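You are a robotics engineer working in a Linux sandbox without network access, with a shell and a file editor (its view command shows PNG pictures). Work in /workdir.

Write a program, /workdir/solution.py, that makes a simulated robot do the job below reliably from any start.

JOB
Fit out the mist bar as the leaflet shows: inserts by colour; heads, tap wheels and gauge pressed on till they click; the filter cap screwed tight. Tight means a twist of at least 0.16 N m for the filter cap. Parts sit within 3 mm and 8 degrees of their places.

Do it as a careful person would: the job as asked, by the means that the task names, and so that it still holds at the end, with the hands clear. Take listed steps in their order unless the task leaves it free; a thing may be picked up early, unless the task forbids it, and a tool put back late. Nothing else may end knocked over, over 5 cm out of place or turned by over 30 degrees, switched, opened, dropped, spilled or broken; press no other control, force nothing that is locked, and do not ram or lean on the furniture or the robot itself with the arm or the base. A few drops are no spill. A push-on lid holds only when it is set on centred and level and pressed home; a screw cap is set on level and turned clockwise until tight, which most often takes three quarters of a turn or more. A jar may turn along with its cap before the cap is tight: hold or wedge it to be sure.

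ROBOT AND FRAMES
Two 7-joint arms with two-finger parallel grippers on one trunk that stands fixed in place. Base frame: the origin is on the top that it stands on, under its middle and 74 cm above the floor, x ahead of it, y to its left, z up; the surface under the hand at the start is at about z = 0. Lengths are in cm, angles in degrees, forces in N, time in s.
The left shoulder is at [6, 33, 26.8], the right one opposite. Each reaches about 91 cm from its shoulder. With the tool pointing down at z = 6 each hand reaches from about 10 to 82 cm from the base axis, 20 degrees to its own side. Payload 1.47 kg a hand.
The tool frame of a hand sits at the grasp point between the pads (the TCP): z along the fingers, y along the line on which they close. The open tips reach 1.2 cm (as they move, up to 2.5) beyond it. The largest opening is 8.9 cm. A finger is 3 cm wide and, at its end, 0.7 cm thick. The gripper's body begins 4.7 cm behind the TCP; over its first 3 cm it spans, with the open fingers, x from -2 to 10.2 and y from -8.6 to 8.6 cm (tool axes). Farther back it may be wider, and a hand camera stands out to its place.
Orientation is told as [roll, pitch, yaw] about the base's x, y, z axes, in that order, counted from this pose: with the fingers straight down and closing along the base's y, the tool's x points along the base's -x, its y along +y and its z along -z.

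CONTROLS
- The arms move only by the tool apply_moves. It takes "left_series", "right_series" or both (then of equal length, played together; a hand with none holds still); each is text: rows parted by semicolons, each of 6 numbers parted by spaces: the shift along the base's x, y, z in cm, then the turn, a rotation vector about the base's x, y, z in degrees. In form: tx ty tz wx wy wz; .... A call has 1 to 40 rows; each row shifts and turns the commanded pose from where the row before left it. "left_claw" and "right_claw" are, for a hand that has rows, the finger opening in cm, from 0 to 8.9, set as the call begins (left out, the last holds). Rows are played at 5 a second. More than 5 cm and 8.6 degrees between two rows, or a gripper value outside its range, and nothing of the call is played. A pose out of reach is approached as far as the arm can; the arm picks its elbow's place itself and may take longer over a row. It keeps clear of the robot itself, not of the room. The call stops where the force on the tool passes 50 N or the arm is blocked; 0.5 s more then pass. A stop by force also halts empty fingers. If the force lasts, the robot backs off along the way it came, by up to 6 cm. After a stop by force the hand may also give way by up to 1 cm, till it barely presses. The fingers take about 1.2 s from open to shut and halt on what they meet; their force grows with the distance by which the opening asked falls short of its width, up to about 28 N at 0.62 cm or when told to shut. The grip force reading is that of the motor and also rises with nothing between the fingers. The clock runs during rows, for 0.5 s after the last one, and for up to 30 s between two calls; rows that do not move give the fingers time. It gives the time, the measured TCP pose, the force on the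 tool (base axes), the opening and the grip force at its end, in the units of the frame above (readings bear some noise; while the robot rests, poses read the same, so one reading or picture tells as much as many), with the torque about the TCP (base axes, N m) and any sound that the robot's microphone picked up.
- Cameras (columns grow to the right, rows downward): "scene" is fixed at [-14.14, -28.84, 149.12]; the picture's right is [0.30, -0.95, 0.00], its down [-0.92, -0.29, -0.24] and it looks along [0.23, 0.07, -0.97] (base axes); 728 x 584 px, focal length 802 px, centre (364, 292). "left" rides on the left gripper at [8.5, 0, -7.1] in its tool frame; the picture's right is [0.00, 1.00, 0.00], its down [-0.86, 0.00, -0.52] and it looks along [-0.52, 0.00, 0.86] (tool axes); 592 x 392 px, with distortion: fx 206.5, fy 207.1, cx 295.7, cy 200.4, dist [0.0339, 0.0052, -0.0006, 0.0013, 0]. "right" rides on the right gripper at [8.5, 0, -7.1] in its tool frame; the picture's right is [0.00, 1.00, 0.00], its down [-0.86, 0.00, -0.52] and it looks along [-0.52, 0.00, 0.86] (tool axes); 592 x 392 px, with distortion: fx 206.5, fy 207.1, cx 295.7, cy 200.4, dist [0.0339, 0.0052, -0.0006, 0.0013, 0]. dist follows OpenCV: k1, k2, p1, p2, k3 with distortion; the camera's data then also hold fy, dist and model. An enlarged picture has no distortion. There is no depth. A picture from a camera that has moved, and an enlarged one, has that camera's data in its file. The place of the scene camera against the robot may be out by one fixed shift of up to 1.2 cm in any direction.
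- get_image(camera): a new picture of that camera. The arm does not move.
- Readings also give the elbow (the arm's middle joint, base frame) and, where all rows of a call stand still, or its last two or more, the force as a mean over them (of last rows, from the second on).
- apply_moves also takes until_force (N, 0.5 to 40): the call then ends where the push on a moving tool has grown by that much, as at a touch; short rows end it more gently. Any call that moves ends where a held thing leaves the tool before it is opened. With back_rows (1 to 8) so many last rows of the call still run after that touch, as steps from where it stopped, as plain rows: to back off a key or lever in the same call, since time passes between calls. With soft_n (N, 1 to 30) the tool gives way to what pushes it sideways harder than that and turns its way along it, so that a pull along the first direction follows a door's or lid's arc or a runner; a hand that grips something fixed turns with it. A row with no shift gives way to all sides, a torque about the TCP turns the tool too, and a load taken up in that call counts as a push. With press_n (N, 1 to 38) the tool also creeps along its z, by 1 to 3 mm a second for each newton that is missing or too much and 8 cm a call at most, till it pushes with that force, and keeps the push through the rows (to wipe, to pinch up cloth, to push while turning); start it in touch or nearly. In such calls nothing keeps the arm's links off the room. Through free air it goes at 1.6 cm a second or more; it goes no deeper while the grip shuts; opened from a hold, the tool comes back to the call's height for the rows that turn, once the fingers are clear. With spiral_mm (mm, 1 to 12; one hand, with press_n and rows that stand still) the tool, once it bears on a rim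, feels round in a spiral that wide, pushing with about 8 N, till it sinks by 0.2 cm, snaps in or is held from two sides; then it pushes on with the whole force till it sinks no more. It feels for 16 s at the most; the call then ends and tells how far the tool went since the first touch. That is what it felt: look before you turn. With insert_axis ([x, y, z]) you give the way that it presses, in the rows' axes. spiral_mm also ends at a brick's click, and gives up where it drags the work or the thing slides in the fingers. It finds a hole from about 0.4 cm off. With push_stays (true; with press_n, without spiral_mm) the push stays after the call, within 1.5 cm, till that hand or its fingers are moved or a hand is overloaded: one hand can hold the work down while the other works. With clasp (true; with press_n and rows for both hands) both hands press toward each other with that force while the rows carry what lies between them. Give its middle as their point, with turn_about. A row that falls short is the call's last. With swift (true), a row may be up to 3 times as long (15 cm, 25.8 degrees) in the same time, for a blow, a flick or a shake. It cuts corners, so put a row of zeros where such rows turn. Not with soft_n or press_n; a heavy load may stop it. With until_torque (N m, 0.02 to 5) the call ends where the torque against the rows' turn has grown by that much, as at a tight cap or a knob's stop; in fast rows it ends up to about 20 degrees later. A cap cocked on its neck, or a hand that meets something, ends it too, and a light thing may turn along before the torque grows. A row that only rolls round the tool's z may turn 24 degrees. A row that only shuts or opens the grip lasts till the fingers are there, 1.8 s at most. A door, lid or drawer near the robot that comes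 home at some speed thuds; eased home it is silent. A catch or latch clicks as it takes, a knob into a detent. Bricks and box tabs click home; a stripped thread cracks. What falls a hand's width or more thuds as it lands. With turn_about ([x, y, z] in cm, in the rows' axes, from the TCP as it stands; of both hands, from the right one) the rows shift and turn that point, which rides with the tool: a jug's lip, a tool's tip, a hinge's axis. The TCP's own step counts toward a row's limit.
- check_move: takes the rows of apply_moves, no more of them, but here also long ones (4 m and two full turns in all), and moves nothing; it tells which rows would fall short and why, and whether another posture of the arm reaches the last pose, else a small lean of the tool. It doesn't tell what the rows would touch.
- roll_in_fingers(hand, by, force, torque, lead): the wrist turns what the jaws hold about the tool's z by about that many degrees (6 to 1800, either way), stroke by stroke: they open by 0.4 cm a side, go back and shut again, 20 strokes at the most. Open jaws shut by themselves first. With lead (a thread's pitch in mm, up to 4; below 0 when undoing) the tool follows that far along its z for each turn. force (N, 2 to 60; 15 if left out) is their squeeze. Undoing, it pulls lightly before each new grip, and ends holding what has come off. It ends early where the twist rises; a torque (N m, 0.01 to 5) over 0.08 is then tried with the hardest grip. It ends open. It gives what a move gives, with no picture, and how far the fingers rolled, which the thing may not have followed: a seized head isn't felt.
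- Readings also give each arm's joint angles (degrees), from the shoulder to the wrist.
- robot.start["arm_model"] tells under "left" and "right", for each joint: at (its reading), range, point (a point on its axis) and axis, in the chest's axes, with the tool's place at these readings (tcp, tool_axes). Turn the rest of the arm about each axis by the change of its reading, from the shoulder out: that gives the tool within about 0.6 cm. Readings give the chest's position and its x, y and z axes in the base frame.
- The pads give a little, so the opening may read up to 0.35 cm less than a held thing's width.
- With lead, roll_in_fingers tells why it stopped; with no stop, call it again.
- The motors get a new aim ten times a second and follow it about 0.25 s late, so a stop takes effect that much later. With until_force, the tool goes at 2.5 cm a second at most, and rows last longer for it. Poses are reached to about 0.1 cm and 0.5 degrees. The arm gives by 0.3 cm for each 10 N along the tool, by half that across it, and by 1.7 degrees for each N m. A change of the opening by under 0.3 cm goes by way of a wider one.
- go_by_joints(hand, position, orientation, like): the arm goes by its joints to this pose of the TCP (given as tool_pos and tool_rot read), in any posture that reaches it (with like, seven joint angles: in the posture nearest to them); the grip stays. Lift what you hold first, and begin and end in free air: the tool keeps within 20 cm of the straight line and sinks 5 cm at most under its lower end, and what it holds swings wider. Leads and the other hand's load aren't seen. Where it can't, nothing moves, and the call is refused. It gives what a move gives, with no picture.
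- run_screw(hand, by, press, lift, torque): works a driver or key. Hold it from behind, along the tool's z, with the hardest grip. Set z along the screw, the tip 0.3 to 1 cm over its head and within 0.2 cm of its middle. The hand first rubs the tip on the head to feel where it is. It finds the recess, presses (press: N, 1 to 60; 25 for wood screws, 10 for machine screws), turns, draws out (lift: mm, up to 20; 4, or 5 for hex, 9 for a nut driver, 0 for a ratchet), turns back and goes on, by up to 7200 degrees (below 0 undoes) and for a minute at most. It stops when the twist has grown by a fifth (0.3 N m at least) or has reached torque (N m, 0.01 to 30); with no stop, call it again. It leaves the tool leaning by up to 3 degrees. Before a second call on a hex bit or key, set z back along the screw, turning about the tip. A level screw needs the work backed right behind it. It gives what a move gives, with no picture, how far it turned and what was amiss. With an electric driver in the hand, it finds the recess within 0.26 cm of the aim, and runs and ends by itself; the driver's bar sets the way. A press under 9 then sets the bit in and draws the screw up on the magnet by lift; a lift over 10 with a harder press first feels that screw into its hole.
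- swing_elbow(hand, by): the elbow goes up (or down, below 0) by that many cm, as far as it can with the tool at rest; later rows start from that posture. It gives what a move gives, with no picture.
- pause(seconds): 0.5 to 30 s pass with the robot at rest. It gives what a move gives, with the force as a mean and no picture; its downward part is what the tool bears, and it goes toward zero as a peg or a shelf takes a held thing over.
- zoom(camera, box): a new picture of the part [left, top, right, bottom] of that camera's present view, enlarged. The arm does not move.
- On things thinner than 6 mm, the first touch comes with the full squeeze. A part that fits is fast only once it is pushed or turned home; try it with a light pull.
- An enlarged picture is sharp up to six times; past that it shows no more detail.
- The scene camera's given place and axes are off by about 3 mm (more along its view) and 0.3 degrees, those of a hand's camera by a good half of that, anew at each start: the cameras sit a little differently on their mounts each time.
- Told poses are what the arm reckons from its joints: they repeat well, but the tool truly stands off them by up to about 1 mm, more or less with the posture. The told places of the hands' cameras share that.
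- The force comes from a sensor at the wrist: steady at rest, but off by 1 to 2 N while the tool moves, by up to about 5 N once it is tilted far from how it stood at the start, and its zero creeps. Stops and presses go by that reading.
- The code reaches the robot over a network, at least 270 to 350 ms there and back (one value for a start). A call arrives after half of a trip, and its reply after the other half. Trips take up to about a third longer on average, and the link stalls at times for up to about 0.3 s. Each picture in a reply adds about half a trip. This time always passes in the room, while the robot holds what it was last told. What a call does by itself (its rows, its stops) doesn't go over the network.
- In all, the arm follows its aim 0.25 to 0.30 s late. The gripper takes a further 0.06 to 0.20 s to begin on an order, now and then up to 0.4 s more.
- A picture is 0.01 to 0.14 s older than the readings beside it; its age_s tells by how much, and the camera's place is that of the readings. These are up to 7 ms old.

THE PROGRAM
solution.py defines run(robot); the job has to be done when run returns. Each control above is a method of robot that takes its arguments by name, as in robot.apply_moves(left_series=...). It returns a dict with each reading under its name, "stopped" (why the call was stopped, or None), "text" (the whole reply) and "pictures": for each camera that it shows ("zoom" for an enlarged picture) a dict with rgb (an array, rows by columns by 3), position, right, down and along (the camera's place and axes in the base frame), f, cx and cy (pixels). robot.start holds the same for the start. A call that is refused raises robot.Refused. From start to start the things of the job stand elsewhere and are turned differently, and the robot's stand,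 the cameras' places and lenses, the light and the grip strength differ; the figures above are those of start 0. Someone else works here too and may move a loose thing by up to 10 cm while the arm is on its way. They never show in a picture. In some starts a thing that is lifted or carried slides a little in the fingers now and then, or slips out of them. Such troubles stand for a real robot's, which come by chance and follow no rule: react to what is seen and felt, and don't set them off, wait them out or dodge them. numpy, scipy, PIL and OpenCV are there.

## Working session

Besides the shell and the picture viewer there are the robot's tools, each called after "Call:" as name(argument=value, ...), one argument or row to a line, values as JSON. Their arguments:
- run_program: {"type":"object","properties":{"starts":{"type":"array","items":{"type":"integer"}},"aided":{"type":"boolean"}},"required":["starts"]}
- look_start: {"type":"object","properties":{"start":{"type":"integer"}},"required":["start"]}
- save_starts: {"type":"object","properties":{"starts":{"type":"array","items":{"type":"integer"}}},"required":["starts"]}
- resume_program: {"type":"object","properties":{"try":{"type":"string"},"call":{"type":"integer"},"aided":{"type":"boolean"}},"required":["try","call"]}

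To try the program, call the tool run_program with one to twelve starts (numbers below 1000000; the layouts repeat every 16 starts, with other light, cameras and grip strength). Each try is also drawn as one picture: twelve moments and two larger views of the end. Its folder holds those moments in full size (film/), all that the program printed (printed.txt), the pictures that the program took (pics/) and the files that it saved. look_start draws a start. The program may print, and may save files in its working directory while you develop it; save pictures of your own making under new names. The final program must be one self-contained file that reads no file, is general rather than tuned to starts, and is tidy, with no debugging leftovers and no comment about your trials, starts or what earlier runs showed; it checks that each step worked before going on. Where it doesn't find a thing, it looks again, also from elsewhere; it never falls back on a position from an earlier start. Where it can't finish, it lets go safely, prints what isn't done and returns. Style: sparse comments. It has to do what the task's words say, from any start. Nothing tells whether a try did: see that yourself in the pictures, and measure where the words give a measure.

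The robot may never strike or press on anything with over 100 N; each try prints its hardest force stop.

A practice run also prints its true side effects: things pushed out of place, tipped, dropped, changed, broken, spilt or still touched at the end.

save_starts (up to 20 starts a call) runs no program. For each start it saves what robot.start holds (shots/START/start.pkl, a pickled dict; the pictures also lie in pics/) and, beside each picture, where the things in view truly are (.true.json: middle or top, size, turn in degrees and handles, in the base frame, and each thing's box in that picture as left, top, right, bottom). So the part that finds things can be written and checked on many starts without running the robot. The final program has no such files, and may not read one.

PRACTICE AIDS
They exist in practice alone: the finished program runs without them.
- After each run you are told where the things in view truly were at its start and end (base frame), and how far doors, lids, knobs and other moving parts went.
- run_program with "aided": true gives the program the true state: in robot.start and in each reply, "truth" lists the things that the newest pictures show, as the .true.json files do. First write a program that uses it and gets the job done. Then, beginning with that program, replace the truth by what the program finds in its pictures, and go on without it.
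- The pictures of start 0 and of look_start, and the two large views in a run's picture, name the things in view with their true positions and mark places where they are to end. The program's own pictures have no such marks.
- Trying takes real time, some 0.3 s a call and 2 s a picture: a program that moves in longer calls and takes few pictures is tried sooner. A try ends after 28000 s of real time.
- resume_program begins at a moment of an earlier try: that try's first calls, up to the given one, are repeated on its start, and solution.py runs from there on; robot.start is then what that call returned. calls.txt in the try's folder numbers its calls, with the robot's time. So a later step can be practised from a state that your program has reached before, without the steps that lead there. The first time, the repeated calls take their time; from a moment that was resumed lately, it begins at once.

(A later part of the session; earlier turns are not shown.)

```bash
cd /workdir; cat dev/p4_scene.py dev/p6_grasp.py
```

```text
# ---------------------------------------------------------------- finding things

LEVELS = (0.0, 0.9)  # the table and the boards on it
PITCH, BAR_TOP, SOCKET_TOP, STEM_TOP, NECK_TOP = 4.4, 3.0, 4.5, 4.15, 5.6
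STEM_ROW, GAUGE_STEM, NECK = -4.4, (-2.1, 13.8), (-2.1, 19.2)
STEEL, HUES = np.array([-0.19, 0, 0.29]), {"red": -3, "yellow": 80, "blue": 243}  # against wood, against steel
SHEET_WIDTH, SHEET_HEIGHT, SHEET_DEPTH = 42.0, 26.3, 15.2


class Bar:
    """The origin lies under the middle socket; y runs along the sockets toward the filter."""

    def __init__(self, origin, yaw, colours):
        self.origin, self.yaw, self.colours = origin, yaw, colours

    def at(self, x, y, z=0.0):
        return self.origin + x * heading(self.yaw) + y * heading(self.yaw + 90) + z * UP

    def box(self, xs, ys, top):
        return Block([self.at(*corner) for corner in itertools.product(xs, ys, (-1, top))])

    def blocks(self):
        return [self.box((-7.5, 3.1), (-12.9, 23.5), 0.6), self.box((-6.9, 2.7), (-12.0, 22.4), BAR_TOP),
                self.box((0, 4.3), (18.2, 20.2), 2.6), self.box((-1, 1), (-9.8, 9.8), SOCKET_TOP),
                self.box((-4.8, -4.0), (-9.2, 9.2), STEM_TOP), pillar(self.at(*GAUGE_STEM), 0.5, STEM_TOP),
                pillar(self.at(*NECK), 2.05, NECK_TOP)]

    def edges(self):
        neck = self.at(*NECK, NECK_TOP)
        circles = [circle(neck, 1.84, "red"), circle(neck, 1.51, "red", -1)]
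        for k, colour in enumerate(self.colours):
            circles += [circle(self.at(0, (k - 2) * PITCH, BAR_TOP), 1.74, colour),
                        circle(self.at(0, (k - 2) * PITCH, SOCKET_TOP - 0.03), 0.645, "black")]
        return tuple(np.concatenate(column) for column in zip(*circles))


def fit_bar(bar, views, spread, reach, occluders=(), fix=None):
    """Returns the bar moved onto the pictures' edges and the share of them found.

    `fix`, the mount correction that the views share, is refined in place if given.
    """
    bar = Bar(bar.origin, bar.yaw, bar.colours)
    mount = [0.2] * 3 + [np.radians(0.25)] * 3 if fix is not None else [1e-5] * 6
    prior = np.diag(1 / np.r_[spread, spread, spread / 12, mount] ** 2)
    hidden = [v.cover(list(occluders) + v.hand) for v in views]
    moved = np.zeros(9)
    for shrink in (1, 1, 0.7, 0.5, 0.3, 0.2, 0, 0):
        normal, pull, found, total = prior.copy(), -prior @ moved, 0.0, 0
        for view, mask in zip(views, hidden):
            edges = view.visible(bar.edges(), mask)
            if len(edges[0]) < 12:
                continue
            px = float(np.clip(reach * shrink * view.scale(edges[0].mean(0)), 2.0, 30.0))
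            offset, weight, gain = view.measure(edges, px)
            w = robust(offset, weight, px) / (max(len(offset), 100) * (0.1 + 0.02 * px) ** 2)
            jac = np.c_[gain[:, :2], np.cross(edges[0] - bar.origin, gain)[:, 2], -gain @ view.told_axes.T,
                        -np.cross(edges[0] - view.eye, gain) @ view.told_axes.T]
            normal += jac.T @ (jac * w[:, None])
            pull += jac.T @ (offset * w)
            found += (weight * (np.abs(offset) < 1.2)).sum()
            total += len(offset)
        step = np.linalg.solve(normal, pull)
        moved += step
        bar.origin, bar.yaw = bar.origin + np.r_[step[:2], 0], bar.yaw + np.degrees(step[2])
        if fix is not None:
            fix += step[3:]
    return bar, found / max(total, 30)


def outlines(likeness):
    return cv2.findContours((likeness > 0.5).astype(np.uint8), cv2.RETR_EXTERNAL, cv2.CHAIN_APPROX_NONE)[0]


def mean_seen(views, points, value):
    """The mean of value(view, row, col) over the views that show each point; nan where none does."""
    total, count = 0.0, 0.0
    for view in views:
        uv = view.project(points)
        seen = view.inside(uv)
        total, count = total + seen * value(view, *view.pixels(uv)), count + seen
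    return np.where(count > 0, total / np.maximum(count, 1), np.nan)


def paint(view, colour):
    """Where the picture has the hue of that colour's discs, which glare can make very pale."""
    r, g, b = np.moveaxis(view.logs - view.wood - STEEL, -1, 0)
    hue = np.degrees(np.arctan2(g - b, r - g))
    return (np.hypot(g - b, r - g) > 0.13) & (np.abs(turned(hue - HUES[colour])) < 18)


def find_bar(views):
    """Looks for five coloured discs in a row."""
    discs = []
    for view, colour in itertools.product(views, INSERTS):
        for outline in outlines(paint(view, colour)):
            if len(outline) > 30 and view.inside(outline[:, 0], 1).all():
                hull = view.ground(cv2.convexHull(outline)[:, 0], BAR_TOP)[:, :2].astype(np.float32)
                centre, radius = cv2.minEnclosingCircle(hull)
                if 1.45 < radius < 2.0 and cv2.contourArea(hull) > 5:
                    discs.append((np.r_[centre, 0], colour))
    centres = np.array([centre for centre, _ in discs])
    best, least = None, 0.8
    for a, b in itertools.permutations(centres, 2):
        if abs(flat(a, b) - 4 * PITCH) < 0.8:
            misses = np.linalg.norm(np.linspace(a, b, 5)[:, None] - centres, axis=-1)
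            bar = Bar((a + b) / 2, bearing(b - a) - 90, [discs[i][1] for i in misses.argmin(1)])
            stems = np.array([bar.at(STEM_ROW, y, BAR_TOP) for y in np.arange(-10, 22, 0.5)])
            metal = mean_seen(views, stems, greyness)
            if misses.min(1).max() < least and np.nansum(metal) > 0.5 * len(stems):
                best, least = bar, misses.min(1).max()
    return best


def greyness(view, row, col):
    contrast = view.logs[row, col] - view.wood
    return ramp(contrast[..., 2] - contrast[..., 0], 0.15, 0.35)


def find_leaflet(views, bar):
    """The leaning sheet behind the bar, by the step from wood to paper along its foot and sides."""
    def step(points, inward):
        inner, outer = (mean_seen(views, points + s * inward, greyness) for s in (1, -1))
        return np.nan_to_num(inner - outer).mean(-1)

    middle, rise = bar.at(0, 0), np.array([SHEET_DEPTH, 0, SHEET_HEIGHT]) / SHEET_HEIGHT
    gaps, across = np.arange(4, 26, 0.2), np.arange(-14, 14.1)[:, None]
    feet = []
    for yaw in bar.yaw + np.arange(-16, 16.1):
        line = middle + gaps[:, None, None] * heading(yaw) + across * heading(yaw + 90) + 0.3 * UP
        scores = step(line, 0.35 * heading(yaw)) + step(line, 0.7 * heading(yaw))
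        feet.append((scores.max() / 2, yaw, gaps[scores.argmax()]))
    score, yaw, gap = max(feet)
    if score < 0.3:
        return []
    back, side = heading(yaw), heading(yaw + 90)
    shifts, heights = np.arange(-15, 15, 0.2), np.arange(1, 9, 0.5)[:, None]
    slope = middle + gap * back + shifts[:, None, None] * side + heights * (rise[0] * back + UP)
    scores = sum(step(slope + s * SHEET_WIDTH / 2 * side, -s * 0.5 * side) for s in (1, -1))
    foot = middle + (gap - 0.2) * back + shifts[scores.argmax()] * side
    section = (-UP, 0.4 * UP, SHEET_DEPTH * back + SHEET_HEIGHT * UP, (SHEET_DEPTH + 5) * back - UP)
    return [Block([foot + s * (SHEET_WIDTH / 2 + 0.2) * side + p for s in (1, -1) for p in section])]


def find_cloth(views):
    """The heap of yellow cloth, as a mound."""
    heaps = []
    for view in views:
        for outline in outlines(1.6 * cv2.blur(view.plain_tones[TONES.index("yellow")], (7, 7))):
            rim = view.ground(cv2.convexHull(outline)[:, 0], 1.5)[:, :2].astype(np.float32)
            if len(rim) > 5 and cv2.contourArea(outline) > 60 * view.scale(np.r_[rim.mean(0), 0]) ** 2:
                heaps.append((view.inside(outline[:, 0], 2).mean(), cv2.contourArea(outline), rim))
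    if not heaps:
        return []
    rim = max(heaps, key=lambda heap: heap[:2])[2]
    rim = np.c_[rim + 0.4 * unit(rim - rim.mean(0)), np.zeros(len(rim))]
    return [Block(rim - UP, rim + 2 * UP, 0.5 * (rim + rim.mean(0)) + 9 * UP, give=4)]


def match(solid, views, span):
    """Slides the solid over its support to where its colours fit best, and scores that."""
    steps = np.arange(-span, span + 0.01, 0.225)
    shifts = np.array([(x, y, 0) for x, y in itertools.product(steps, steps)])
    around, marks, scores = ring(0, 1)[:, :2], [TONES.index(tone) for tone in solid.shape.marks], []
    for view in views:
        centre = view.project(solid.centre)
        if not view.inside(centre, solid.shape.radius * view.scale(solid.centre)):
            continue
        points, areas, tones = solid.skin(view.eye)
        main = max(marks, key=lambda tone: areas[tones == tone].sum())
        if not (tones == main).any():
            scores.append(np.zeros(len(shifts)))
            continue
        uv, slide = view.project(points), (view.project(solid.centre + shifts) - centre)[:, None]
        row, col = view.pixels(uv + slide)
        filled = view.tones[tones, row, col] @ areas / areas.sum()
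        if solid.shape.polished:  # highlights take up a part of it
            filled = np.sqrt(filled)
        clear = 1 - ramp(view.masked[row, col] @ areas / areas.sum(), 0.6, 0.9)
        body = uv[np.isin(tones, marks)]
        row, col = view.pixels(body[(body @ around.T).argmax(0)] + around * (0.3 * view.scale(solid.centre) + 1) + slide)
        spill = (view.tones[main, row, col] * ~view.masked[row, col]).mean(1)
        scores.append((filled - spill) * clear)
    if not scores:
        return Solid(solid.kind, solid.centre, solid.axis, -1.0)
    scores = np.sort(scores, axis=0)
    total = (scores[1:] if len(scores) > 2 else scores).mean(0)
    return Solid(solid.kind, solid.centre + shifts[total.argmax()], solid.axis, float(total.max()))


def stances(kind, tone, view, uv, level):
    """The ways in which a part could rest on that level so that it shows that tone at that pixel."""
    turns = range(0, 360 if kind in ("head", "gauge") else 180, 20)
    for axis in [UP] + [heading(turn) for turn in turns]:
        solid = Solid(kind, np.zeros(3), axis)
        solid.centre = view.ground(uv, level + solid.depth)
        points, areas, tones = solid.skin(view.eye)
        areas = areas * (tones == TONES.index(tone))
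        if areas.any():
            shown = areas @ points / areas.sum()
            solid.centre = solid.centre + view.ground(uv, shown[2]) - shown
            yield solid


def spots(view, tone, radius):
    """Pixels at the middle of patches of that tone and about that size."""
    size = radius * view.scale(view.ground(view.size / 2, 2))
    likeness = view.tones[TONES.index(tone)] * ~view.masked
    smooth = cv2.GaussianBlur(likeness, (0, 0), 0.6 * size)
    window = np.ones((2 * int(size) + 1,) * 2, np.uint8)
    peaks = (smooth >= cv2.dilate(smooth, window)) & (smooth > 0.33)
    peaks &= cv2.blur(likeness, (int(7 * size + 10),) * 2) < 0.55
    return cv2.connectedComponentsWithStats(peaks.astype(np.uint8))[3][1:]


def overlap(a, b):
    return min(a.distance(b.centre), b.distance(a.centre)) < 0.3


def settle(guess, views):
    """Refines a guess on the outlines, and scores it by colour and outline together."""
    views = [v for v in views if v.inside(v.project(guess.centre))]
    solid = fit_solid(guess, views, [0.5, 0.5, 0.5, 1, 1, 12], 0.45)
    solid.score = match(solid, views, 0).score * (0.3 + 0.7 * solid.score)
    return solid


def find_parts(views, level=np.mean(LEVELS)):
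    """All that looks like a loose part, the most convincing first."""
    found = []
    marks = [(kind, *mark) for kind, shape in SHAPES.items() for mark in shape.marks.items()]
    for (kind, tone, radius), view in itertools.product(marks, views):
        for uv in spots(view, tone, radius):
            rough = view.ground(uv, level + 1.5)
            if not 0 < rough[0] < 80 or any(p.kind == kind and p.score > 0.6 and p.distance(rough) < 0.4 for p in found):
                continue
            guesses = [match(s, views, 0.9) for s in stances(kind, tone, view, uv, level)]
            ranked = sorted(guesses[1:], key=lambda s: -s.score)
            tried = [settle(s, views) for s in guesses[:1] + ranked[:1] if s.score > 0.3]
            if all(s.score < 0.7 for s in tried):
                tried += [settle(s, views) for s in ranked[1:3] if s.score > 0.5]
            found += tried
    kept = []
    for part in sorted(found, key=lambda s: -s.score - 0.05 * s.axis[2]):
        free = all(block.distance(part.centre) > 0 for block in views[0].fixtures)
        if part.score > 0.36 and free and not any(overlap(part, other) for other in kept):
            kept.append(part)
    return kept


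def placed(solid, axis, view, level):
    """The solid with that axis, moved along the line of sight until it rests on that level."""
    solid = Solid(solid.kind, solid.centre, axis)
    return Solid(solid.kind, view.ground(view.project(solid.centre), level + solid.depth), axis)


def locate(guess, views):
    """The pose that fits close-up pictures best; a part that rests level is preferred to a tilted one."""
    def level_fits(axes):
        return [fit_solid(placed(guess, axis, views[0], level), views, [0.4, 0.4, 0.001, 0.01, 0.01, 15], 0.4)
                for axis in axes for level in levels]

    def free_fits(starts):
        return [fit_solid(start, views, [0.4, 0.4, 0.4, 15, 15, 15], 0.4) for start in starts]

    def ranked(solids):
        return sorted(solids, key=lambda s: -s.score)

    levels = LEVELS + (BAR_TOP,) * bool(guess.centre[2] - guess.depth > 2)
    ends = (1, -1) if guess.kind in ("head", "gauge") else (1,)
    lying = abs(guess.axis[2]) < 0.7
    level = ranked(level_fits([end * heading(bearing(guess.axis)) for end in ends] if lying else [UP * np.sign(guess.axis[2])]))
    free = ranked(free_fits([guess] + level[:2]))
    if max(level[0].score, free[0].score) < 0.8:
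        sideways = [heading(turn) for turn in range(0, 180, 30)]
        level = ranked(level + level_fits([end * axis for end in ends for axis in [UP] + sideways]))
        tilted = [Solid(guess.kind, free[0].centre, unit(2 * UP + heading(turn))) for turn in range(0, 360, 60)]
        free = ranked(free + free_fits(free[:1] + level[:3] + tilted))
    off_level = abs(turned(4 * free[0].lean)) > 4 * 5 or abs(free[0].centre[2] - level[0].centre[2]) > 0.5
    best = free[0] if off_level and free[0].score > level[0].score + 0.07 else level[0]
    if guess.kind in REVERSIBLE and best.lean > 120 or guess.shape.bore and angle(best.axis, guess.axis) > 120:
        return best.flipped()
    return best


def in_fingers(expected, view, axes):
    """Where a held part is: as gripped, unless the picture shows that it has slid or turned."""
    best = fit_solid(expected, [view], [0.1, 0.2, 0.03, 0.1, 0.1, 0.1], 0.3, axes)
    strayed = abs((best.centre - expected.centre) @ axes[:, 0]) > 0.2
    if best.score > 0.75 and not strayed:
        return best
    ranked = [(0.4, expected), (best.score - 0.1 * strayed, best)]
    for slide in (0.3, 0.8, 1.3, -0.3, -0.8):
        guess = Solid(expected.kind, expected.centre - slide * UP, expected.axis)
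        solid = fit_solid(guess, [view], [0.07, 0.2, 0.4, 0.1, 0.1, 0.1], 0.3, axes)
        ranked.append((solid.score - 0.07, solid))
    for turn in (7, -7, 16, -16, 28, -28):
        guess = Solid(expected.kind, expected.centre, spin(axes[:, 1] * np.radians(turn)) @ expected.axis)
        solid = fit_solid(guess, [view], [0.3, 0.2, 0.3, 0.1, 5, 0.1], 0.4, axes)
        ranked.append((solid.score - 0.2, solid))
    return max(ranked, key=lambda entry: entry[0])[1]


def hollowness(solid, views, height):
    """How much darker the middle of an end face is than its edge; None where no view shows that face."""
    face, outward = solid.at(height), solid.axis * np.sign(height - 0.1)
    view = max(views, key=lambda v: unit(v.eye - face) @ outward)
    if unit(view.eye - face) @ outward < 0.3:
        return None
    frame = solid.frame(UP)
    middle, edge = (view.logs[view.pixels(view.project(face + ring(0, f * solid.shape.radius) @ frame))].mean(1)
                    for f in solid.shape.bore)
    return float(np.median(edge) - np.percentile(middle, 30))


def roughness(views, points):
    """The strongest edge that the pictures show near each point of the table."""
    worst = np.full(len(points), np.nan)
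    for view in views:
        smooth = cv2.GaussianBlur(view.logs, (0, 0), 1.0)
        slope = np.hypot(*np.gradient(smooth, axis=(0, 1))).max(-1) * view.scale(view.ground(view.size / 2, 0))
        uv = view.project(points[:, None] + np.vstack([ring(0, r, 32) for r in np.arange(0, 2.8, 0.25)]))
        worst = np.fmax(worst, np.where(view.inside(uv).all(1), slope[view.pixels(uv)].max(1), np.nan))
    return np.nan_to_num(worst, nan=9.0)


# ---------------------------------------------------------------- grasps

LOWEST_TILT, HIGHEST_TILT = -32, 76
FINAL_TILTS = (0, -15, -25, -30, 20, 45, 60, 65, 70, 75)
CRAMPED = 16  # with the wrist nearer to the shoulder than this, the elbow has to swing out


@dataclass
class Grasp:
    arm: Arm
    pose: np.ndarray
    gap: float
    held: Solid  # the part in tool axes
    final_tilt: float  # the tool's tilt for setting it down
    lying: bool  # whether it then lies
    edge: int  # how far out toward an edge of the pads it is held, from -2 to 2
    room: float
    merit: float

    def unlike(self, other):
        """By how many degrees two grasps of a part differ."""
        return (abs(turned(self.pose[3] - other.pose[3])) + abs(self.pose[4] - other.pose[4])
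                + abs(self.final_tilt - other.final_tilt) + 90 * (self.arm is not other.arm)
                + 25 * abs(self.edge - other.edge))


def down_in_tool(tilt):
    return attitude(0, tilt).T @ -UP


@lru_cache(maxsize=None)
def pad_spot(kind, axis_tilt, first, last, edge):
    """Where on the pads a part is held best when it is turned between two supports.

    `axis_tilt` is the tool's tilt at which the part stands upright; `first` and `last` are the tool's
    tilt and the height of the part's centre over the support. Returns the centre in tool axes and the
    length of the contact.
    """
    shape = SHAPES[kind]
    tip = tip_reach(2 * shape.radius)
    if axis_tilt == last[0] == 0:
        return np.array([0, 0, tip + shape.tips - shape.height / 2]), 1.5
    centres = np.array([(x, 0, z) for x in np.arange(-3.5, 3.5, 0.1) for z in np.arange(-1, 4.5, 0.1)])
    heights = np.linspace(*shape.band, 30)
    contact = centres[:, None] - (heights - shape.height / 2)[:, None] * down_in_tool(axis_tilt)
    depth = np.minimum(PAD_HALF - np.abs(contact[..., 0]), PAD_LENGTH / 2 - np.abs(contact[..., 2] - tip + PAD_LENGTH / 2))
    length = ramp(depth, 0, 0.3).mean(1) * np.ptp(shape.band)
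    spare = np.min([height + (centres - tip * UP) @ down_in_tool(tilt) - PAD_HALF * abs(down_in_tool(tilt)[0])
                    for tilt, height in (first, last)], axis=0)
    merit = np.minimum(length, 1.5) + 0.6 * np.minimum(spare, 0.9)
    if edge:
        merit = 0.5 * merit + (length > 1 - 0.3 * abs(edge)) * (9 + edge * centres @ down_in_tool(first[0] + 90))
    best = np.argmax(np.where(spare >= 0.15, merit, -1))
    return centres[best], float(length[best])


def approaches(part, outward):
    """Yields (part, yaw, lean): the fingers close across the part, and tilting by `lean` would right it."""
    if part.lean < 1:
        yield from ((part, outward + turn, 0) for turn in range(0, 360, 15))
    elif part.lean > 179:
        yield from ((part, outward + turn, lean) for turn in range(0, 360, 15) for lean in (180, -180))
    else:
        for way in [part, part.flipped()] if part.kind in REVERSIBLE and part.lean > 60 else [part]:
            for aside in (0, 7, -7, 14, -14):
                yield way, bearing(way.axis) + 180 + aside, way.lean
                yield way, bearing(way.axis) + aside, -way.lean


def grasps(part, arms, obstacles):
    """The ways to take the part that leave room, to set it down standing or else lying."""
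    shape = part.shape
    support = max(level for level in (*LEVELS, BAR_TOP) if level < max(part.centre[2] - part.depth, 0) + 0.1)
    near = [thing for thing in obstacles if thing.distance(part.centre) < 36]
    nearest = min(arms, key=lambda arm: flat(part.centre, arm.base))
    hemmed = flat(part.centre, nearest.base) < 15 or any(thing.distance(part.centre) < 1.5 for thing in near)
    edges = range(-2, 3) if hemmed else (0,)
    ways = approaches(part, nearest.azimuth(part.centre))
    for (way, yaw, lean), final, lying, edge in itertools.product(ways, FINAL_TILTS, (False, True), edges):
        axis_tilt = final + 90 * np.sign(lean) * lying
        tilt = axis_tilt - lean
        if not LOWEST_TILT <= tilt <= HIGHEST_TILT or lying and abs(lean) < 60:
            continue
        centre, contact = pad_spot(part.kind, axis_tilt, (round(tilt), round(part.centre[2] - support, 2)),
                                   (final, shape.radius if lying else shape.height / 2), edge)
        pose = np.r_[part.centre - attitude(yaw, tilt) @ centre, yaw, tilt]
        held = Solid(part.kind, centre, -down_in_tool(axis_tilt))
        askew = angle(attitude(yaw, tilt) @ held.axis, way.axis)
        slack = 0.5 * np.ptp(shape.band) * np.sin(np.radians(askew))
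        for arm in [arm for arm in arms if contact > 0.35 and arm.within_reach(pose)]:
            openings = []
            for extra in (0.8, 0.5, 0.25):
                gap = 2 * (shape.radius + extra + slack)
                room = arm.clearance(pose, gap, near)
                if room > -0.35:
                    openings.append((2 * min(room, 0.5) - (room < 0.2) - 2 * (room < 0) + extra, gap, room))
                if not -0.9 < room < 0.2:
                    break
            if openings:
                merit, gap, room = max(openings)
                merit += (1.5 * min(contact, 1.2) - 0.04 * askew - 2.2 * lying - 0.5 * abs(edge)
                          - 0.01 * max(abs(tilt), abs(final)) - 0.01 * flat(pose, arm.base)
                          - max(CRAMPED - arm.stretch(pose), 0) - 0.1 * max(30 - flat(pose, arm.other_base), 0))
                yield Grasp(arm, pose, gap, held, final, lying, edge, room, merit)


def pose_for(held, point, yaw, tilt):
    """The pose that brings the held part's lowest point, under its centre, to the point."""
    carried = held.moved(attitude(yaw, tilt), 0)
    return np.r_[point + UP * carried.depth - carried.centre, yaw, tilt]


def level_tilt(held, near):
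    """The tilt, close to `near`, at which the held part stands or lies level."""
    upright = np.degrees(np.arctan2(held.axis[0], -held.axis[2]))
    return near + turned(4 * (upright - near)) / 4
```

```bash
cd /workdir; cat dev/p5_arm.py; cat dev/dbg.py
```

```text
# ---------------------------------------------------------------- arms

TOOL_DOWN = np.diag([-1.0, 1.0, -1.0])
WIDE_OPEN, PAD_HALF, PAD_LENGTH = 8.9, 1.5, 4.3
SHOULDER, WRIST_BACK, WRIST_ASIDE = 26.8, 27.7, 7.6
PARKED_JOINTS = [-41, -31, 0, 131, 0, 80, -86]


class Stuck(Exception):
    """A step did not go as planned."""


class Missing(Stuck):
    """A part is nowhere on the table."""


class Lost(Stuck):
    def __init__(self, kind, place):
        super().__init__(f"the {named(kind)} is not where it should be")
        self.kind, self.place = kind, place


def named(kind):
    return f"{kind} insert" if kind in INSERTS else kind


def attitude(yaw, tilt):
    """Tool axes; a positive tilt raises the camera's side."""
    return spin(UP * np.radians(yaw)) @ TOOL_DOWN @ spin([0, np.radians(tilt), 0])


def series(rows):
    return ";".join(" ".join(f"{v:.4f}" for v in row) for row in rows)


def tip_reach(gap):
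    return float(np.interp(gap, (0, 1, 2, 3, 4, 5, 6, 8.9), (2.44, 2.52, 2.53, 2.49, 2.41, 2.29, 2.12, 1.23)))


def hand_pieces(gap):
    """The gripper as (corners in tool axes, margin), fingers first."""
    def piece(zs, xs, near, far, margin):
        return np.array([(x, y, z) for z, ys in zip(zs, (near, far)) for x in xs for y in ys], float), margin

    tip, y, pieces = tip_reach(gap), gap / 2, []
    for s in (1, -1):
        pad, back = s * (y + np.array([0, 0.7])), s * (y + np.array([0.7, 1.3]))
        pieces += [piece((tip, tip - PAD_LENGTH), (-PAD_HALF, PAD_HALF), pad, pad, 0.12),
                   piece((tip - 1, tip - PAD_LENGTH), (-0.8, 0.8), back, back, 0.1),
                   piece((tip - 3.7, tip - 7.3), (-1.5, 1.5), (s * y, s * (y + 2.4)), (0, s * (y + 5.2)), 0.4)]
    return pieces + [piece((-4.7, -8), (-2, 3.8), (-5.3, 5.3), (-5.3, 5.3), 0.7),
                     piece((-8, -18), (-3.8, 3.8), (-5.3, 5.3), (-5.3, 5.3), 0.8),
                     piece((-18, -31), (-4, 4), (-4, 4), (-4, 4), 1.0),
                     piece((-6.4, -9.8), (3.8, 10.5), (-1.9, 1.9), (-1.9, 1.9), 0.7)]


@lru_cache
def hand_points(gap):
    points, margins = [], []
    for corners, margin in hand_pieces(gap):
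        c = corners.reshape(2, 2, 2, 3)
        sizes = [np.linalg.norm(np.diff(c, axis=k), axis=-1).max() for k in range(3)]
        shares = [np.linspace(0, 1, int(size / (0.3 + 1.4 * margin)) + 2) for size in sizes]
        grid = np.array([f for f in itertools.product(*shares) if min(f) == 0 or max(f) == 1])
        a, b, d = (np.c_[1 - f, f] for f in grid.T)
        points.append(np.einsum("ni,nj,nk,ijkl->nl", a, b, d, c))
        margins.append(np.full(len(grid), margin))
    return np.vstack(points), np.concatenate(margins)


class Arm:
    """One arm with its camera. A pose is (x, y, z, yaw, tilt)."""

    def __init__(self, robot, name):
        self.robot, self.name, self.state = robot, name, robot.start
        self.side = 1 if name == "left" else -1
        shoulder = np.array(robot.start["arm_model"][name]["point"][1], float)
        self.base = (shoulder + robot.start["chest position"]) * [1, 1, 0]
        self.other_base = self.base * [1, -1, 1]
        self.fix = np.zeros(6)
        self.lens = View(robot.start["pictures"][name])
        self.mount = (self.lens.told_eye - self.position) @ self.rotation
        self.mount_axes = self.lens.told_axes @ self.rotation
        self.heard, self.held, self.parked = [], None, False

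    def reading(self, key):
        return np.array(self.state[f"{self.name}_{key}"], float)

    @property
    def position(self):
        return self.reading("tool_pos")

    @property
    def rotation(self):
        return Rotation.from_euler("xyz", self.reading("tool_rot"), degrees=True).as_matrix() @ TOOL_DOWN

    @property
    def gap(self):
        return float(self.reading("finger_gap"))

    @property
    def pose(self):
        r = self.rotation
        yaw = bearing(r[:, 1]) - 90
        wound = self.azimuth(self.position) + 180 + self.side * self.reading("joint angles")[6]
        return np.r_[self.position, wound + turned(yaw - wound), np.degrees(np.arctan2(r[2, 0], -r[2, 2]))]

    def azimuth(self, point):
        return bearing(point[:2] - self.base[:2])

    def twist(self, pose):
        """Yaw against the arm's own direction; the wrist cannot pass through 0 or 360."""
        return (pose[3] - self.azimuth(pose)) % 360

    def wrist(self, pose):
        """The wrist's middle, and the direction from the tool's axis toward it."""
        along = attitude(*pose[3:])[:, 2]
        behind = pose[:3] - WRIST_BACK * along
        elbow = self.base + 52 * UP + 0.2 * (behind - self.base) * [1, 1, 0] - behind
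        aside = unit(elbow - along * (elbow @ along))
        return behind + WRIST_ASIDE * aside, aside

    def stretch(self, pose):
        return np.linalg.norm(self.wrist(pose)[0] - self.base - SHOULDER * UP)

    def within_reach(self, pose):
        wrist, aside = self.wrist(pose)
        twist, roll = self.twist(pose), bearing(aside @ attitude(*pose[3:])) % 360
        return (flat(wrist - WRIST_ASIDE * aside, self.base) > 18.3 and abs(twist - roll) < 130
                and np.linalg.norm(wrist - self.base - SHOULDER * UP) < 63.3
                and min(twist, roll) > 12 and max(twist, roll) < 348
                and min(flat(point, self.other_base) for point in (pose, wrist)) > 21)

    def hull(self, pose, gap, held):
        """Points on the hand, what it holds and the wrist, each with the margin that it needs."""
        points, margins = hand_points(round(gap, 1))
        extra = held.corners[::2] if held else np.zeros((0, 3))
        points = np.vstack([pose[:3] + np.vstack([points, extra]) @ attitude(*pose[3:]).T, self.wrist(pose)[0]])
        return points, np.r_[margins, np.full(len(extra), 0.2), 7.0]

    def lowest(self, pose, gap):
        points, margins = self.hull(pose, gap, self.held)
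        return np.min(points[:, 2] - margins)

    def clearance(self, pose, gap, obstacles, held=None, floor=-9.0):
        """Room to spare between the hand, with what it holds, and the obstacles or the robot itself."""
        points, margins = self.hull(pose, gap, held)
        room = min(np.min(points[:, 2] - margins) - floor,
                   np.min(np.hypot(*(points - self.base)[:, :2].T) - np.where(points[:, 2] < 9.5, 8.0, 7.0)),
                   np.min(np.linalg.norm(points - self.other_base - SHOULDER * UP, axis=1) - margins) - 12)
        for thing in obstacles:
            if thing.distance(pose[:3]) < (14 if abs(pose[4]) < 20 else 34):
                spare = np.min(thing.distance(points) - margins)
                room = min(room, max(spare, spare / thing.give))
        return room

    def holding(self):
        return self.held is not None and abs(self.gap - 2 * self.held.shape.radius) < 0.45

    def carried(self):
        return self.held.moved(self.rotation, self.position)

    def path(self, start, goal, stride, turn):
        """Poses from start to goal, swinging about the arm's base."""
        a, b = (np.r_[flat(p, self.base), self.azimuth(p), p[2:]] for p in (start, goal))
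        b[3] = b[1] + self.twist(goal)
        if not -12 < a[3] - a[1] < 372:
            a[3] = a[1] + self.twist(start)
        length = np.linalg.norm((b - a)[:3] * [1, np.radians(max(a[0], b[0])), 1])
        count = int(max(1, np.ceil(length / stride), np.ceil(np.hypot(*(b - a)[3:]) / turn)))
        steps = a + (b - a) * np.arange(1, count + 1)[:, None] / count
        return [np.r_[(self.base + s[0] * heading(s[1]))[:2], s[2:]] for s in steps]

    def rows(self, goals, stride, turn, rest=0):
        pose, rotation, rows = self.pose, self.rotation, []
        for goal in goals:
            for step in self.path(pose, np.array(goal, float), stride, turn):
                after = attitude(*step[3:])
                change = Rotation.from_matrix(after @ rotation.T).as_rotvec(degrees=True)
                rows.append(np.r_[step[:3] - pose[:3], change])
                pose, rotation = step, after
            rows += [np.zeros(6)] * rest
        return rows

    def call(self, control, **arguments):
        try:
            self.state = getattr(self.robot, control)(**arguments)
        except self.robot.Refused as refusal:
            raise Stuck(str(refusal)) from refusal
        self.heard += [line for line in self.state["text"].splitlines() if line.startswith("heard")]
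        return self.state["stopped"]

    def heard_click(self):
        return any("snap" in sound or "click" in sound for sound in self.heard)

    def play(self, rows, gap=None, **options):
        if gap is not None:
            options[f"{self.name}_claw"] = float(np.clip(gap, 0, WIDE_OPEN))
        for first in range(0, len(rows), 40):
            stopped = self.call("apply_moves", **{f"{self.name}_series": series(rows[first:first + 40])}, **options)
            if stopped:
                return stopped
        return None

    def go(self, *goals, gap=None):
        """Moves through free air."""
        stopped = self.play(self.rows(goals, 7, 18, rest=1), gap, swift=True)
        if stopped or np.linalg.norm(self.position - goals[-1][:3]) > 1.0:
            raise Stuck(f"the {self.name} arm stopped on its way")

    @property
    def tangled(self):
        """Whether the elbow has swung out or a link has turned over, which costs reach."""
        aside = (self.reading("elbow") - self.base) @ heading(self.azimuth(self.position) + 90)
        return abs(aside) > 17 or np.abs(self.reading("joint angles")[[2, 4]]).max() > 90

    def untangle(self):
        with suppress(Stuck):
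            self.call("go_by_joints", hand=self.name, position=self.position.tolist(),
                      orientation=self.reading("tool_rot").tolist(), like=PARKED_JOINTS)

    def reaches(self, *goals):
        rows = self.rows(goals, 7, 18)
        if len(rows) > 40:
            rows = self.rows(goals, 15, 40)[:40]
        return "fall short" not in self.robot.check_move(**{f"{self.name}_series": series(rows)})["text"]

    def feel(self, *goals, force, stride=0.5):
        """Moves slowly and leaves no push behind; true where a touch ended the move."""
        touched = bool(self.play(self.rows(goals, stride, 3, rest=1), until_force=force))
        if not touched and np.linalg.norm(self.reading("ft_force")) > 5:
            self.play([np.r_[np.clip(self.position - goals[-1][:3], -1, 1), 0, 0, 0]])
        return touched

    def back_off(self):
        """Rises, then draws toward the middle of its reach."""
        raised = self.pose + [0, 0, 6, 0, 0]
        radial = np.clip(35 - flat(raised, self.base), -6, 6) * heading(self.azimuth(raised))
        self.feel(raised, raised + np.r_[radial, 0, 0], force=5, stride=1)

    def grip(self, gap):
        self.play([np.zeros(6)] * 3, gap)

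    def picture(self, point, zoom):
        """An enlarged picture centred on the point."""
        q = self.mount_axes @ ((point - self.position) @ self.rotation - self.mount)
        half = self.lens.size / 2 / zoom
        centre = np.clip(self.lens.c + self.lens.f * q[:2] / max(q[2], 1.0), half, self.lens.size - half)
        reply = self.robot.zoom(camera=self.name, box=np.r_[centre - half, centre + half].tolist())
        view = View(reply["pictures"]["zoom"], self.fix.copy())
        view.hand = [Block(self.position + corners @ self.rotation.T) for corners, _ in hand_pieces(self.gap)[:6]]
        return view

    def viewpoint(self, point, yaw, tilt, distance):
        """The pose that shows the point clear of the fingers, in the upper half of the picture."""
        sight = unit(self.mount_axes[2] - 0.44 * self.mount_axes[1])
        return np.r_[point - attitude(yaw, tilt) @ (self.mount + distance * sight), yaw, tilt]


import builtins, traceback, time as _t
_log = open('log.txt', 'w')
def _f(v):
    if isinstance(v, Solid): return f"<{v.kind} {_f(v.centre)} l{v.lean:.1f} h{bearing(v.axis):.0f} s{v.score:.2f}>"
    if isinstance(v, Bar): return f"<bar {_f(v.origin[:2])} {v.yaw:.2f}>"
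    if isinstance(v, Grasp): return f"<{v.arm.name} {_f(v.pose)} gap{v.gap:.1f} fin{v.final_tilt} e{v.edge} room{v.room:.2f} held{_f(v.held.centre)}>"
    if isinstance(v, Slot): return f"<{v.kind} y{v.y:.1f}>"
    if isinstance(v, Arm): return v.name[0].upper()
    if isinstance(v, (View, Job)): return ''
    if isinstance(v, (np.ndarray, list, tuple)): return '[' + ' '.join(_f(x) for x in v) + ']'
    if isinstance(v, (float, np.floating)): return f"{v:.2f}"
    return str(v)
def _w(*a): builtins.print(*a, file=_log, flush=True)
def print(*a): _w('!!', *a); builtins.print(*a)
def _trace(owner, name, after=None):
    f = getattr(owner, name) if owner else globals()[name]
    def g(*a, **k):
        r = f(*a, **k)
        _w(name, *(after(r, *a) if after else [_f(x) for x in a] + ['->', _f(r)]))
        return r
    setattr(owner, name, g) if owner else globals().__setitem__(name, g)
_n = [0]; _call = Arm.call; _pic = Arm.picture; _reach = Arm.reaches
def _c(s, control, **k):
    r = _call(s, control, **k); _n[0] += 1; st = s.state
    ex = [l[:110] for l in st['text'].split('\n') if l and not l.startswith(('left_', 'right_', 'left j', 'right j', 'chest', 'clock'))]
    _w(f"  #{_n[0]} {st['clock']} {_f(s)} {_f(s.pose)} F{st[s.name+'_ft_force']} g{s.gap:.2f} j{[round(j) for j in st[s.name+'_joint angles'][:5]]}", {a: b for a, b in k.items() if 'series' not in a and a != 'swift'} or '', ex or '')
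    return r
def _p(s, *a):
    _n[0] += 1; _w(f"  #{_n[0]} pic"); return _pic(s, *a)
def _r(s, *a):
    _n[0] += 1; ck = s.robot.check_move; T = []
    class P:
        def check_move(self, **k): T.append(ck(**k)); return T[-1]
    rb, s.robot = s.robot, P()
    try: r = _reach(s, *a)
    finally: s.robot = rb
    if not r: _w(f"  #{_n[0]} check {_f(s)} {_f(a)}", T[0]['text'][20:170])
    return r
Arm.call = _c; Arm.picture = _p; Arm.reaches = _r
_trace(Job, 'survey', lambda r, j: [_f(j.bar), _f(j.loose), _f([a.fix * [1, 1, 1, 57, 57, 57] for a in j.arms])])
for _k in ('examine', 'pick', 'fit', 'press', 'search', 'rake', 'retake', 'glance'): _trace(Job, _k)
_trace(None, 'locate', lambda r, g, v: [_f(g), len(v), '->', _f(r)])
_trace(None, 'in_fingers', lambda r, g, *a: [_f(g), '->', _f(r)])
_trace(Job, 'measure_held', lambda r, j, a, v: [_f(a.held), f'tilt {level_tilt(a.held, 0):.1f}'])
_trace(None, 'fit_bar', lambda r, *a: [_f(r), _f(a[1][0].fix * [1, 1, 1, 57, 57, 57])])
_trace(None, 'hollowness', lambda r, *a: [_f(r)])
_run = run
def run(robot):
    try: _run(robot)
    except Exception: _w(traceback.format_exc()); raise
```

```bash
cd /workdir; sed -n 1,280p dev/p7_job.py
```

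```text
# ---------------------------------------------------------------- the job

TIME_LIMIT = 2400  # s
TRAVEL_FLOOR = 6.5  # above any loose part
CAP_TWIST, CAP_PITCH_MM, CAP_SEAT = 0.24, 2, 4.6


@dataclass(eq=False)
class Slot:
    kind: str
    x: float
    y: float
    mouth: float  # height at which the part begins to go on
    seat: float = BAR_TOP

    @property
    def clicks(self):
        return self.kind in ("wheel", "head", "gauge")

    def shares_place(self, other):
        return (self.x, self.y) == (other.x, other.y)


def slots(bar):
    """The places in the leaflet's order."""
    row = [(k - 2) * PITCH for k in range(5)]
    return ([Slot("wheel", STEM_ROW, y, STEM_TOP) for y in row]
            + [Slot(colour, 0, y, SOCKET_TOP) for colour, y in zip(bar.colours, row)]
            + [Slot("head", 0, y, SOCKET_TOP) for y in row]
            + [Slot("gauge", *GAUGE_STEM, STEM_TOP), Slot("screen", *NECK, NECK_TOP),
               Slot("cap", *NECK, NECK_TOP, CAP_SEAT)])


class Bench:
    """What stands on the table, and how the arms move and look among it."""

    def __init__(self, robot):
        self.arms = [Arm(robot, name) for name in ("left", "right")]
        self.stands = [pillar(arm.base, r, height) for arm in self.arms for r, height in ((6.5, 1), (5, 24))]
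        self.stands.append(pillar(np.array([-2.0, 0, 0]), 5, 40))
        self.bar, self.furniture, self.loose, self.filled, self.overview = None, [], [], [], []

    @property
    def fitted(self):
        return [standing(slot.kind, self.bar.at(slot.x, slot.y, slot.seat)) for slot in self.filled]

    @property
    def fixtures(self):
        return self.stands + self.furniture + self.fitted + (self.bar.blocks() if self.bar else [])

    def obstacles(self, *without):
        return self.fixtures + [part for part in self.loose if part not in without]

    def nearest_arm(self, point):
        return min(self.arms, key=lambda arm: flat(point, arm.base))

    def routes(self, arm, goal, gap):
        """Lists of waypoints over everything on the way, the lowest first."""
        start, obstacles = arm.pose, self.obstacles()

        def room(pose, floor=TRAVEL_FLOOR):
            return arm.clearance(pose, gap, obstacles, arm.held, floor)

        def above(pose, height, aside):
            away = (pose[:3] - self.nearest_arm(pose).base) * [1, 1, 0]
            shift = aside * unit(away) * (np.linalg.norm(away) < 26)
            return np.r_[pose[:2] + shift[:2], max(pose[2], height), pose[3:]]

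        def in_front(pose, radius):
            azimuth = np.clip(arm.azimuth(pose), -45, 45)
            return np.r_[(arm.base + radius * heading(azimuth))[:2], pose[2], azimuth + arm.twist(pose), 0]

        for height, radius, aside in itertools.product((11, 13.5, 16, 20, 26, 34), (0, 40, 27), (0, 6)):
            ends = [above(pose, height, aside) for pose in (start, goal)]
            slants = [(low, high) for low, high in zip((start, goal), ends) if flat(low, high) > 0]
            stops = ends[:1] + [in_front(end, radius) for end in ends if radius] + ends[1:]
            steps = [ends[0]]
            for stop in stops[1:]:
                steps += arm.path(steps[-1], stop, 3, 12)
            if ((slants or not aside) and all(map(arm.within_reach, steps[4:-1]))
                    and all(arm.lowest(p, gap) > TRAVEL_FLOOR + 0.8 for p in ends)
                    and all(room(p, -9) > min(room(low, -9), 0.2) - 0.1
                            for low, high in slants for p in np.linspace(low, high, 12))
                    and all(room(p) > 0.8 for p in steps[2:-1])):
                stops = [start] + stops + [goal]
                yield [b for a, b in zip(stops, stops[1:]) if np.abs(a - b).max() > 0.01] or [goal]

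    def move(self, arm, goal, gap=None, then=()):
        """Goes to the goal by a route from which the arm can go on to `then`; false where there is none."""
        for stops in itertools.islice(self.routes(arm, goal, max(arm.gap, gap or 0)), 4):
            if arm.reaches(*stops, *then):
                arm.parked = False
                arm.go(*stops, gap=gap)
                return True
        return False

    def park(self, arm):
        if arm.parked:
            return
        for _ in range(3):
            if self.move(arm, np.r_[arm.base + [24, 21 * arm.side, 32], 135 * arm.side, 0]):
                break
            arm.back_off()
        else:
            raise Stuck(f"the {arm.name} arm cannot get out of the way")
        arm.parked = True
        if arm.tangled:
            arm.untangle()

    def travel(self, arm, goal, gap=None, then=()):
        """Moves one arm, with the other out of its way; false where it cannot get there."""
        self.park(next(other for other in self.arms if other is not arm))
        if arm.tangled:
            if arm.held and self.move(arm, goal, gap, then):
                return True
            self.park(arm)
        return self.move(arm, goal, gap, then)

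    def look(self, arm, point, yaw, tilt=0, distance=22, zoom=2.2):
        """A picture of the point from the free viewpoint that is nearest to the one asked for."""
        options = itertools.product(range(-180, 180, 15), {tilt, 0, 20, -15, -25}, (0, 5, 12))
        obstacles, refused = self.obstacles(), []
        for turn, lean, farther in sorted(options, key=lambda o: abs(o[0]) + 2 * abs(o[1] - tilt) + 6 * o[2]):
            pose = arm.viewpoint(point, yaw + turn, lean, distance + farther)
            if (len(refused) < 6 and all(np.abs(pose - other).sum() > 25 for other in refused) and arm.within_reach(pose)
                    and arm.clearance(pose, arm.gap, obstacles, floor=TRAVEL_FLOOR) > 1.2):
                if self.travel(arm, pose):
                    view = arm.picture(point, zoom)
                    view.fixtures = self.fixtures
                    return view
                refused.append(pose)
        raise Stuck("there is no free viewpoint")

    def wide_looks(self, arm, requests):
        """Pictures for those of the (point, yaw, tilt, distance) that can be taken."""
        views = []
        for request in requests:
            with suppress(Stuck):
                views.append(self.look(arm, *request, zoom=1.8))
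        return views

    def survey(self):
        """Finds everything on the table, and calibrates both hand cameras on the bar."""
        for arm in self.arms:
            arm.play(arm.rows([np.r_[arm.position[:2], 36, arm.pose[3:]]], 4, 8))
        for x in (35, 46, 26):
            views = {arm: self.wide_looks(arm, [(np.array([x, arm.side * y, 0]), 90 * arm.side, 7, 46)
                                                for y in (59, 42, 25, 8)]) for arm in self.arms}
            self.overview = sum(views.values(), [])
            bar = find_bar(self.overview)
            if bar:
                break
        else:
            raise Stuck("the bar was not found")
        self.bar, self.furniture = bar, find_leaflet(self.overview, bar) + find_cloth(self.overview)
        for arm in reversed(self.arms):
            views[arm] += self.wide_looks(arm, [(bar.at(-1, 0, BAR_TOP), bar.yaw + arm.side * yaw, *rest)
                                                for yaw, *rest in ((90, -25, 17), (180, 0, 24), (270, -25, 17))])
            for view in views[arm]:
                view.fix = arm.fix
            for reach in (0.6, 0.6, 1.0, 0.6):
                self.bar, share = fit_bar(self.bar, views[arm], 1.0, reach, fix=arm.fix)
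                if share > 0.75:
                    break
        for view in self.overview:
            view.fixtures = self.fixtures
        self.loose = find_parts(self.overview)

    def update(self, view):
        """Brings the list of loose parts in line with a new picture; returns the parts that it shows."""
        found = find_parts([view])
        self.loose = [part for part in self.loose
                      if view.masked[view.pixels(view.project(part.centre))] or not -1 < match(part, [view], 0.45).score < 0.1]
        for part in found:
            if part.score > 0.45 and not any(flat(part.centre, known.centre) < 1.5 for known in self.loose):
                self.loose.append(part)
        return found

    def glance(self, point, again=False):
        """Takes note of the parts around a point; a second look is from another side and includes the cloth."""
        arm = self.nearest_arm(point)
        for view in self.wide_looks(arm, [(point * [1, 1, 0], (210 if again else 90) * arm.side, 7, 32)]):
            view.fixtures = [thing for thing in view.fixtures if not again or thing.give == 1]
            self.update(view)

    def search(self, kind, last):
        """Looks over the table, beginning where the part was last, until one shows."""
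        grid = [np.array([x, y, 0.0]) for x in (14, 34, 54) for y in self.bar.origin[1] + np.arange(-54, 60, 16)]
        grid.sort(key=lambda point: flat(point, last))
        for again, point in itertools.product((False, True), [last] + grid):
            self.glance(point, again)
            if any(part.kind == kind for part in self.loose):
                return
        raise Missing(f"no {named(kind)} is to be found")

    def examine(self, arm, part, yaw, thorough):
        """Measures a loose part from close by, and from two sides unless it plainly stands."""
        views = [self.look(arm, part.centre, yaw)]
        found = [p for p in self.update(views[0]) if p.kind == part.kind and flat(p.centre, part.centre) < 1.5]
        self.loose = [p for p in self.loose if p is not part and p not in found]
        solid = locate((found + [part])[0], views)
        if not found and (solid.score < 0.7 or flat(solid.centre, part.centre) > 0.7):
            raise Lost(part.kind, part.centre)
        self.loose.append(solid)
        if thorough or solid.lean > 8 or solid.score < 0.6:
            views += [self.look(arm, solid.centre, bearing(solid.axis) + side, -30, 24, 3) for side in (0, 180)]
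            solid = locate(solid, views)
        if solid.shape.bore:
            low, high = (hollowness(solid, views, height) for height in (0, solid.shape.height))
            if (0.2 if high is None else high) > (0.2 if low is None else low):
                solid = locate(solid.flipped(), views)
        self.loose[-1] = solid
        return solid, views


class Job(Bench):
    def __init__(self, robot):
        super().__init__(robot)
        self.failed, self.unreached, self.last_seen = [], [], {}

    def fitting_yaw(self, arm):
        return self.bar.yaw + 90 * arm.side

    def serves(self, arm, slot):
        return (self.unreached.count((arm, slot)) < 2
                and arm.within_reach(np.r_[self.bar.at(slot.x, slot.y, 13), self.fitting_yaw(arm), 0]))

    def direct(self, grasp, slot):
        return grasp.final_tilt == 0 and not grasp.lying and self.serves(grasp.arm, slot)

    def failures(self, part):
        return sum(flat(grasp.pose, part.centre) < 3 for grasp in self.failed)

    def ranked_grasps(self, part, slot):
        def merit(grasp):
            arm = grasp.arm
            fitting = np.r_[self.bar.at(slot.x, slot.y), self.fitting_yaw(arm), 0]
            tried = sum(ramp(grasp.unlike(other), 30, 0) for other in self.failed if flat(grasp.pose, other.pose) < 3)
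            return (grasp.merit + 1.5 * self.direct(grasp, slot) - 1.5 * tried
                    - 0.002 * abs(arm.twist(grasp.pose) - arm.twist(fitting)))

        return sorted(grasps(part, self.arms, self.obstacles(part)), key=merit, reverse=True)

    def in_the_way(self, part):
        """The loose parts that stand where a hand would best be to take this one."""
        best = sorted(grasps(part, self.arms, self.fixtures), key=lambda grasp: -grasp.merit)[:6]
        return [other for grasp in best for other in self.loose
                if other is not part and grasp.arm.clearance(grasp.pose, grasp.gap, [other]) < min(grasp.room, 0.2)]

    def choose(self, slot):
        """The part to take next with its grasps: one for the slot, or else one that hinders it."""
        target = self.bar.at(slot.x, slot.y)
        if all(part.kind != slot.kind for part in self.loose):
            self.search(slot.kind, self.last_seen.get(slot.kind, target))
        parts = sorted((p for p in self.loose if p.kind == slot.kind), key=lambda p: (
            0.02 * flat(p.centre, target) + 2 * (p.lean > 8) + 4 * (p.score < 0.45) + 0.7 * self.failures(p)))
        hindering = [other for other in self.in_the_way(parts[0]) if self.failures(other) < 4]
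        for part in hindering + parts if self.failures(parts[0]) >= 4 else parts + hindering:
            options = self.ranked_grasps(part, slot)
            if options:
                return part, options
        return parts[0], []

    def hover(self, part, slot):
        """Brings a hand over the part, ready for the best grasp that it can reach; returns that grasp."""
        refused = []
        for grasp in self.ranked_grasps(part, slot):
            if len(refused) < 8 and all(grasp.unlike(other) >= 25 for other in refused):
                self.failed.append(grasp)
                height = max(grasp.pose[2], part.centre[2] + part.depth + 4)
                if self.travel(grasp.arm, np.r_[grasp.pose[:2], height, grasp.pose[3:]], grasp.gap, [grasp.pose]):
                    return grasp
                refused.append(grasp)
        raise Stuck(f"there is no way to grip the {named(part.kind)}")

    def handy(self, part, slot):
        """Whether a part that rests so is easy to take further."""
        return any(grasp.room > 0.6 and grasp.arm.stretch(grasp.pose) > CRAMPED + 1
```

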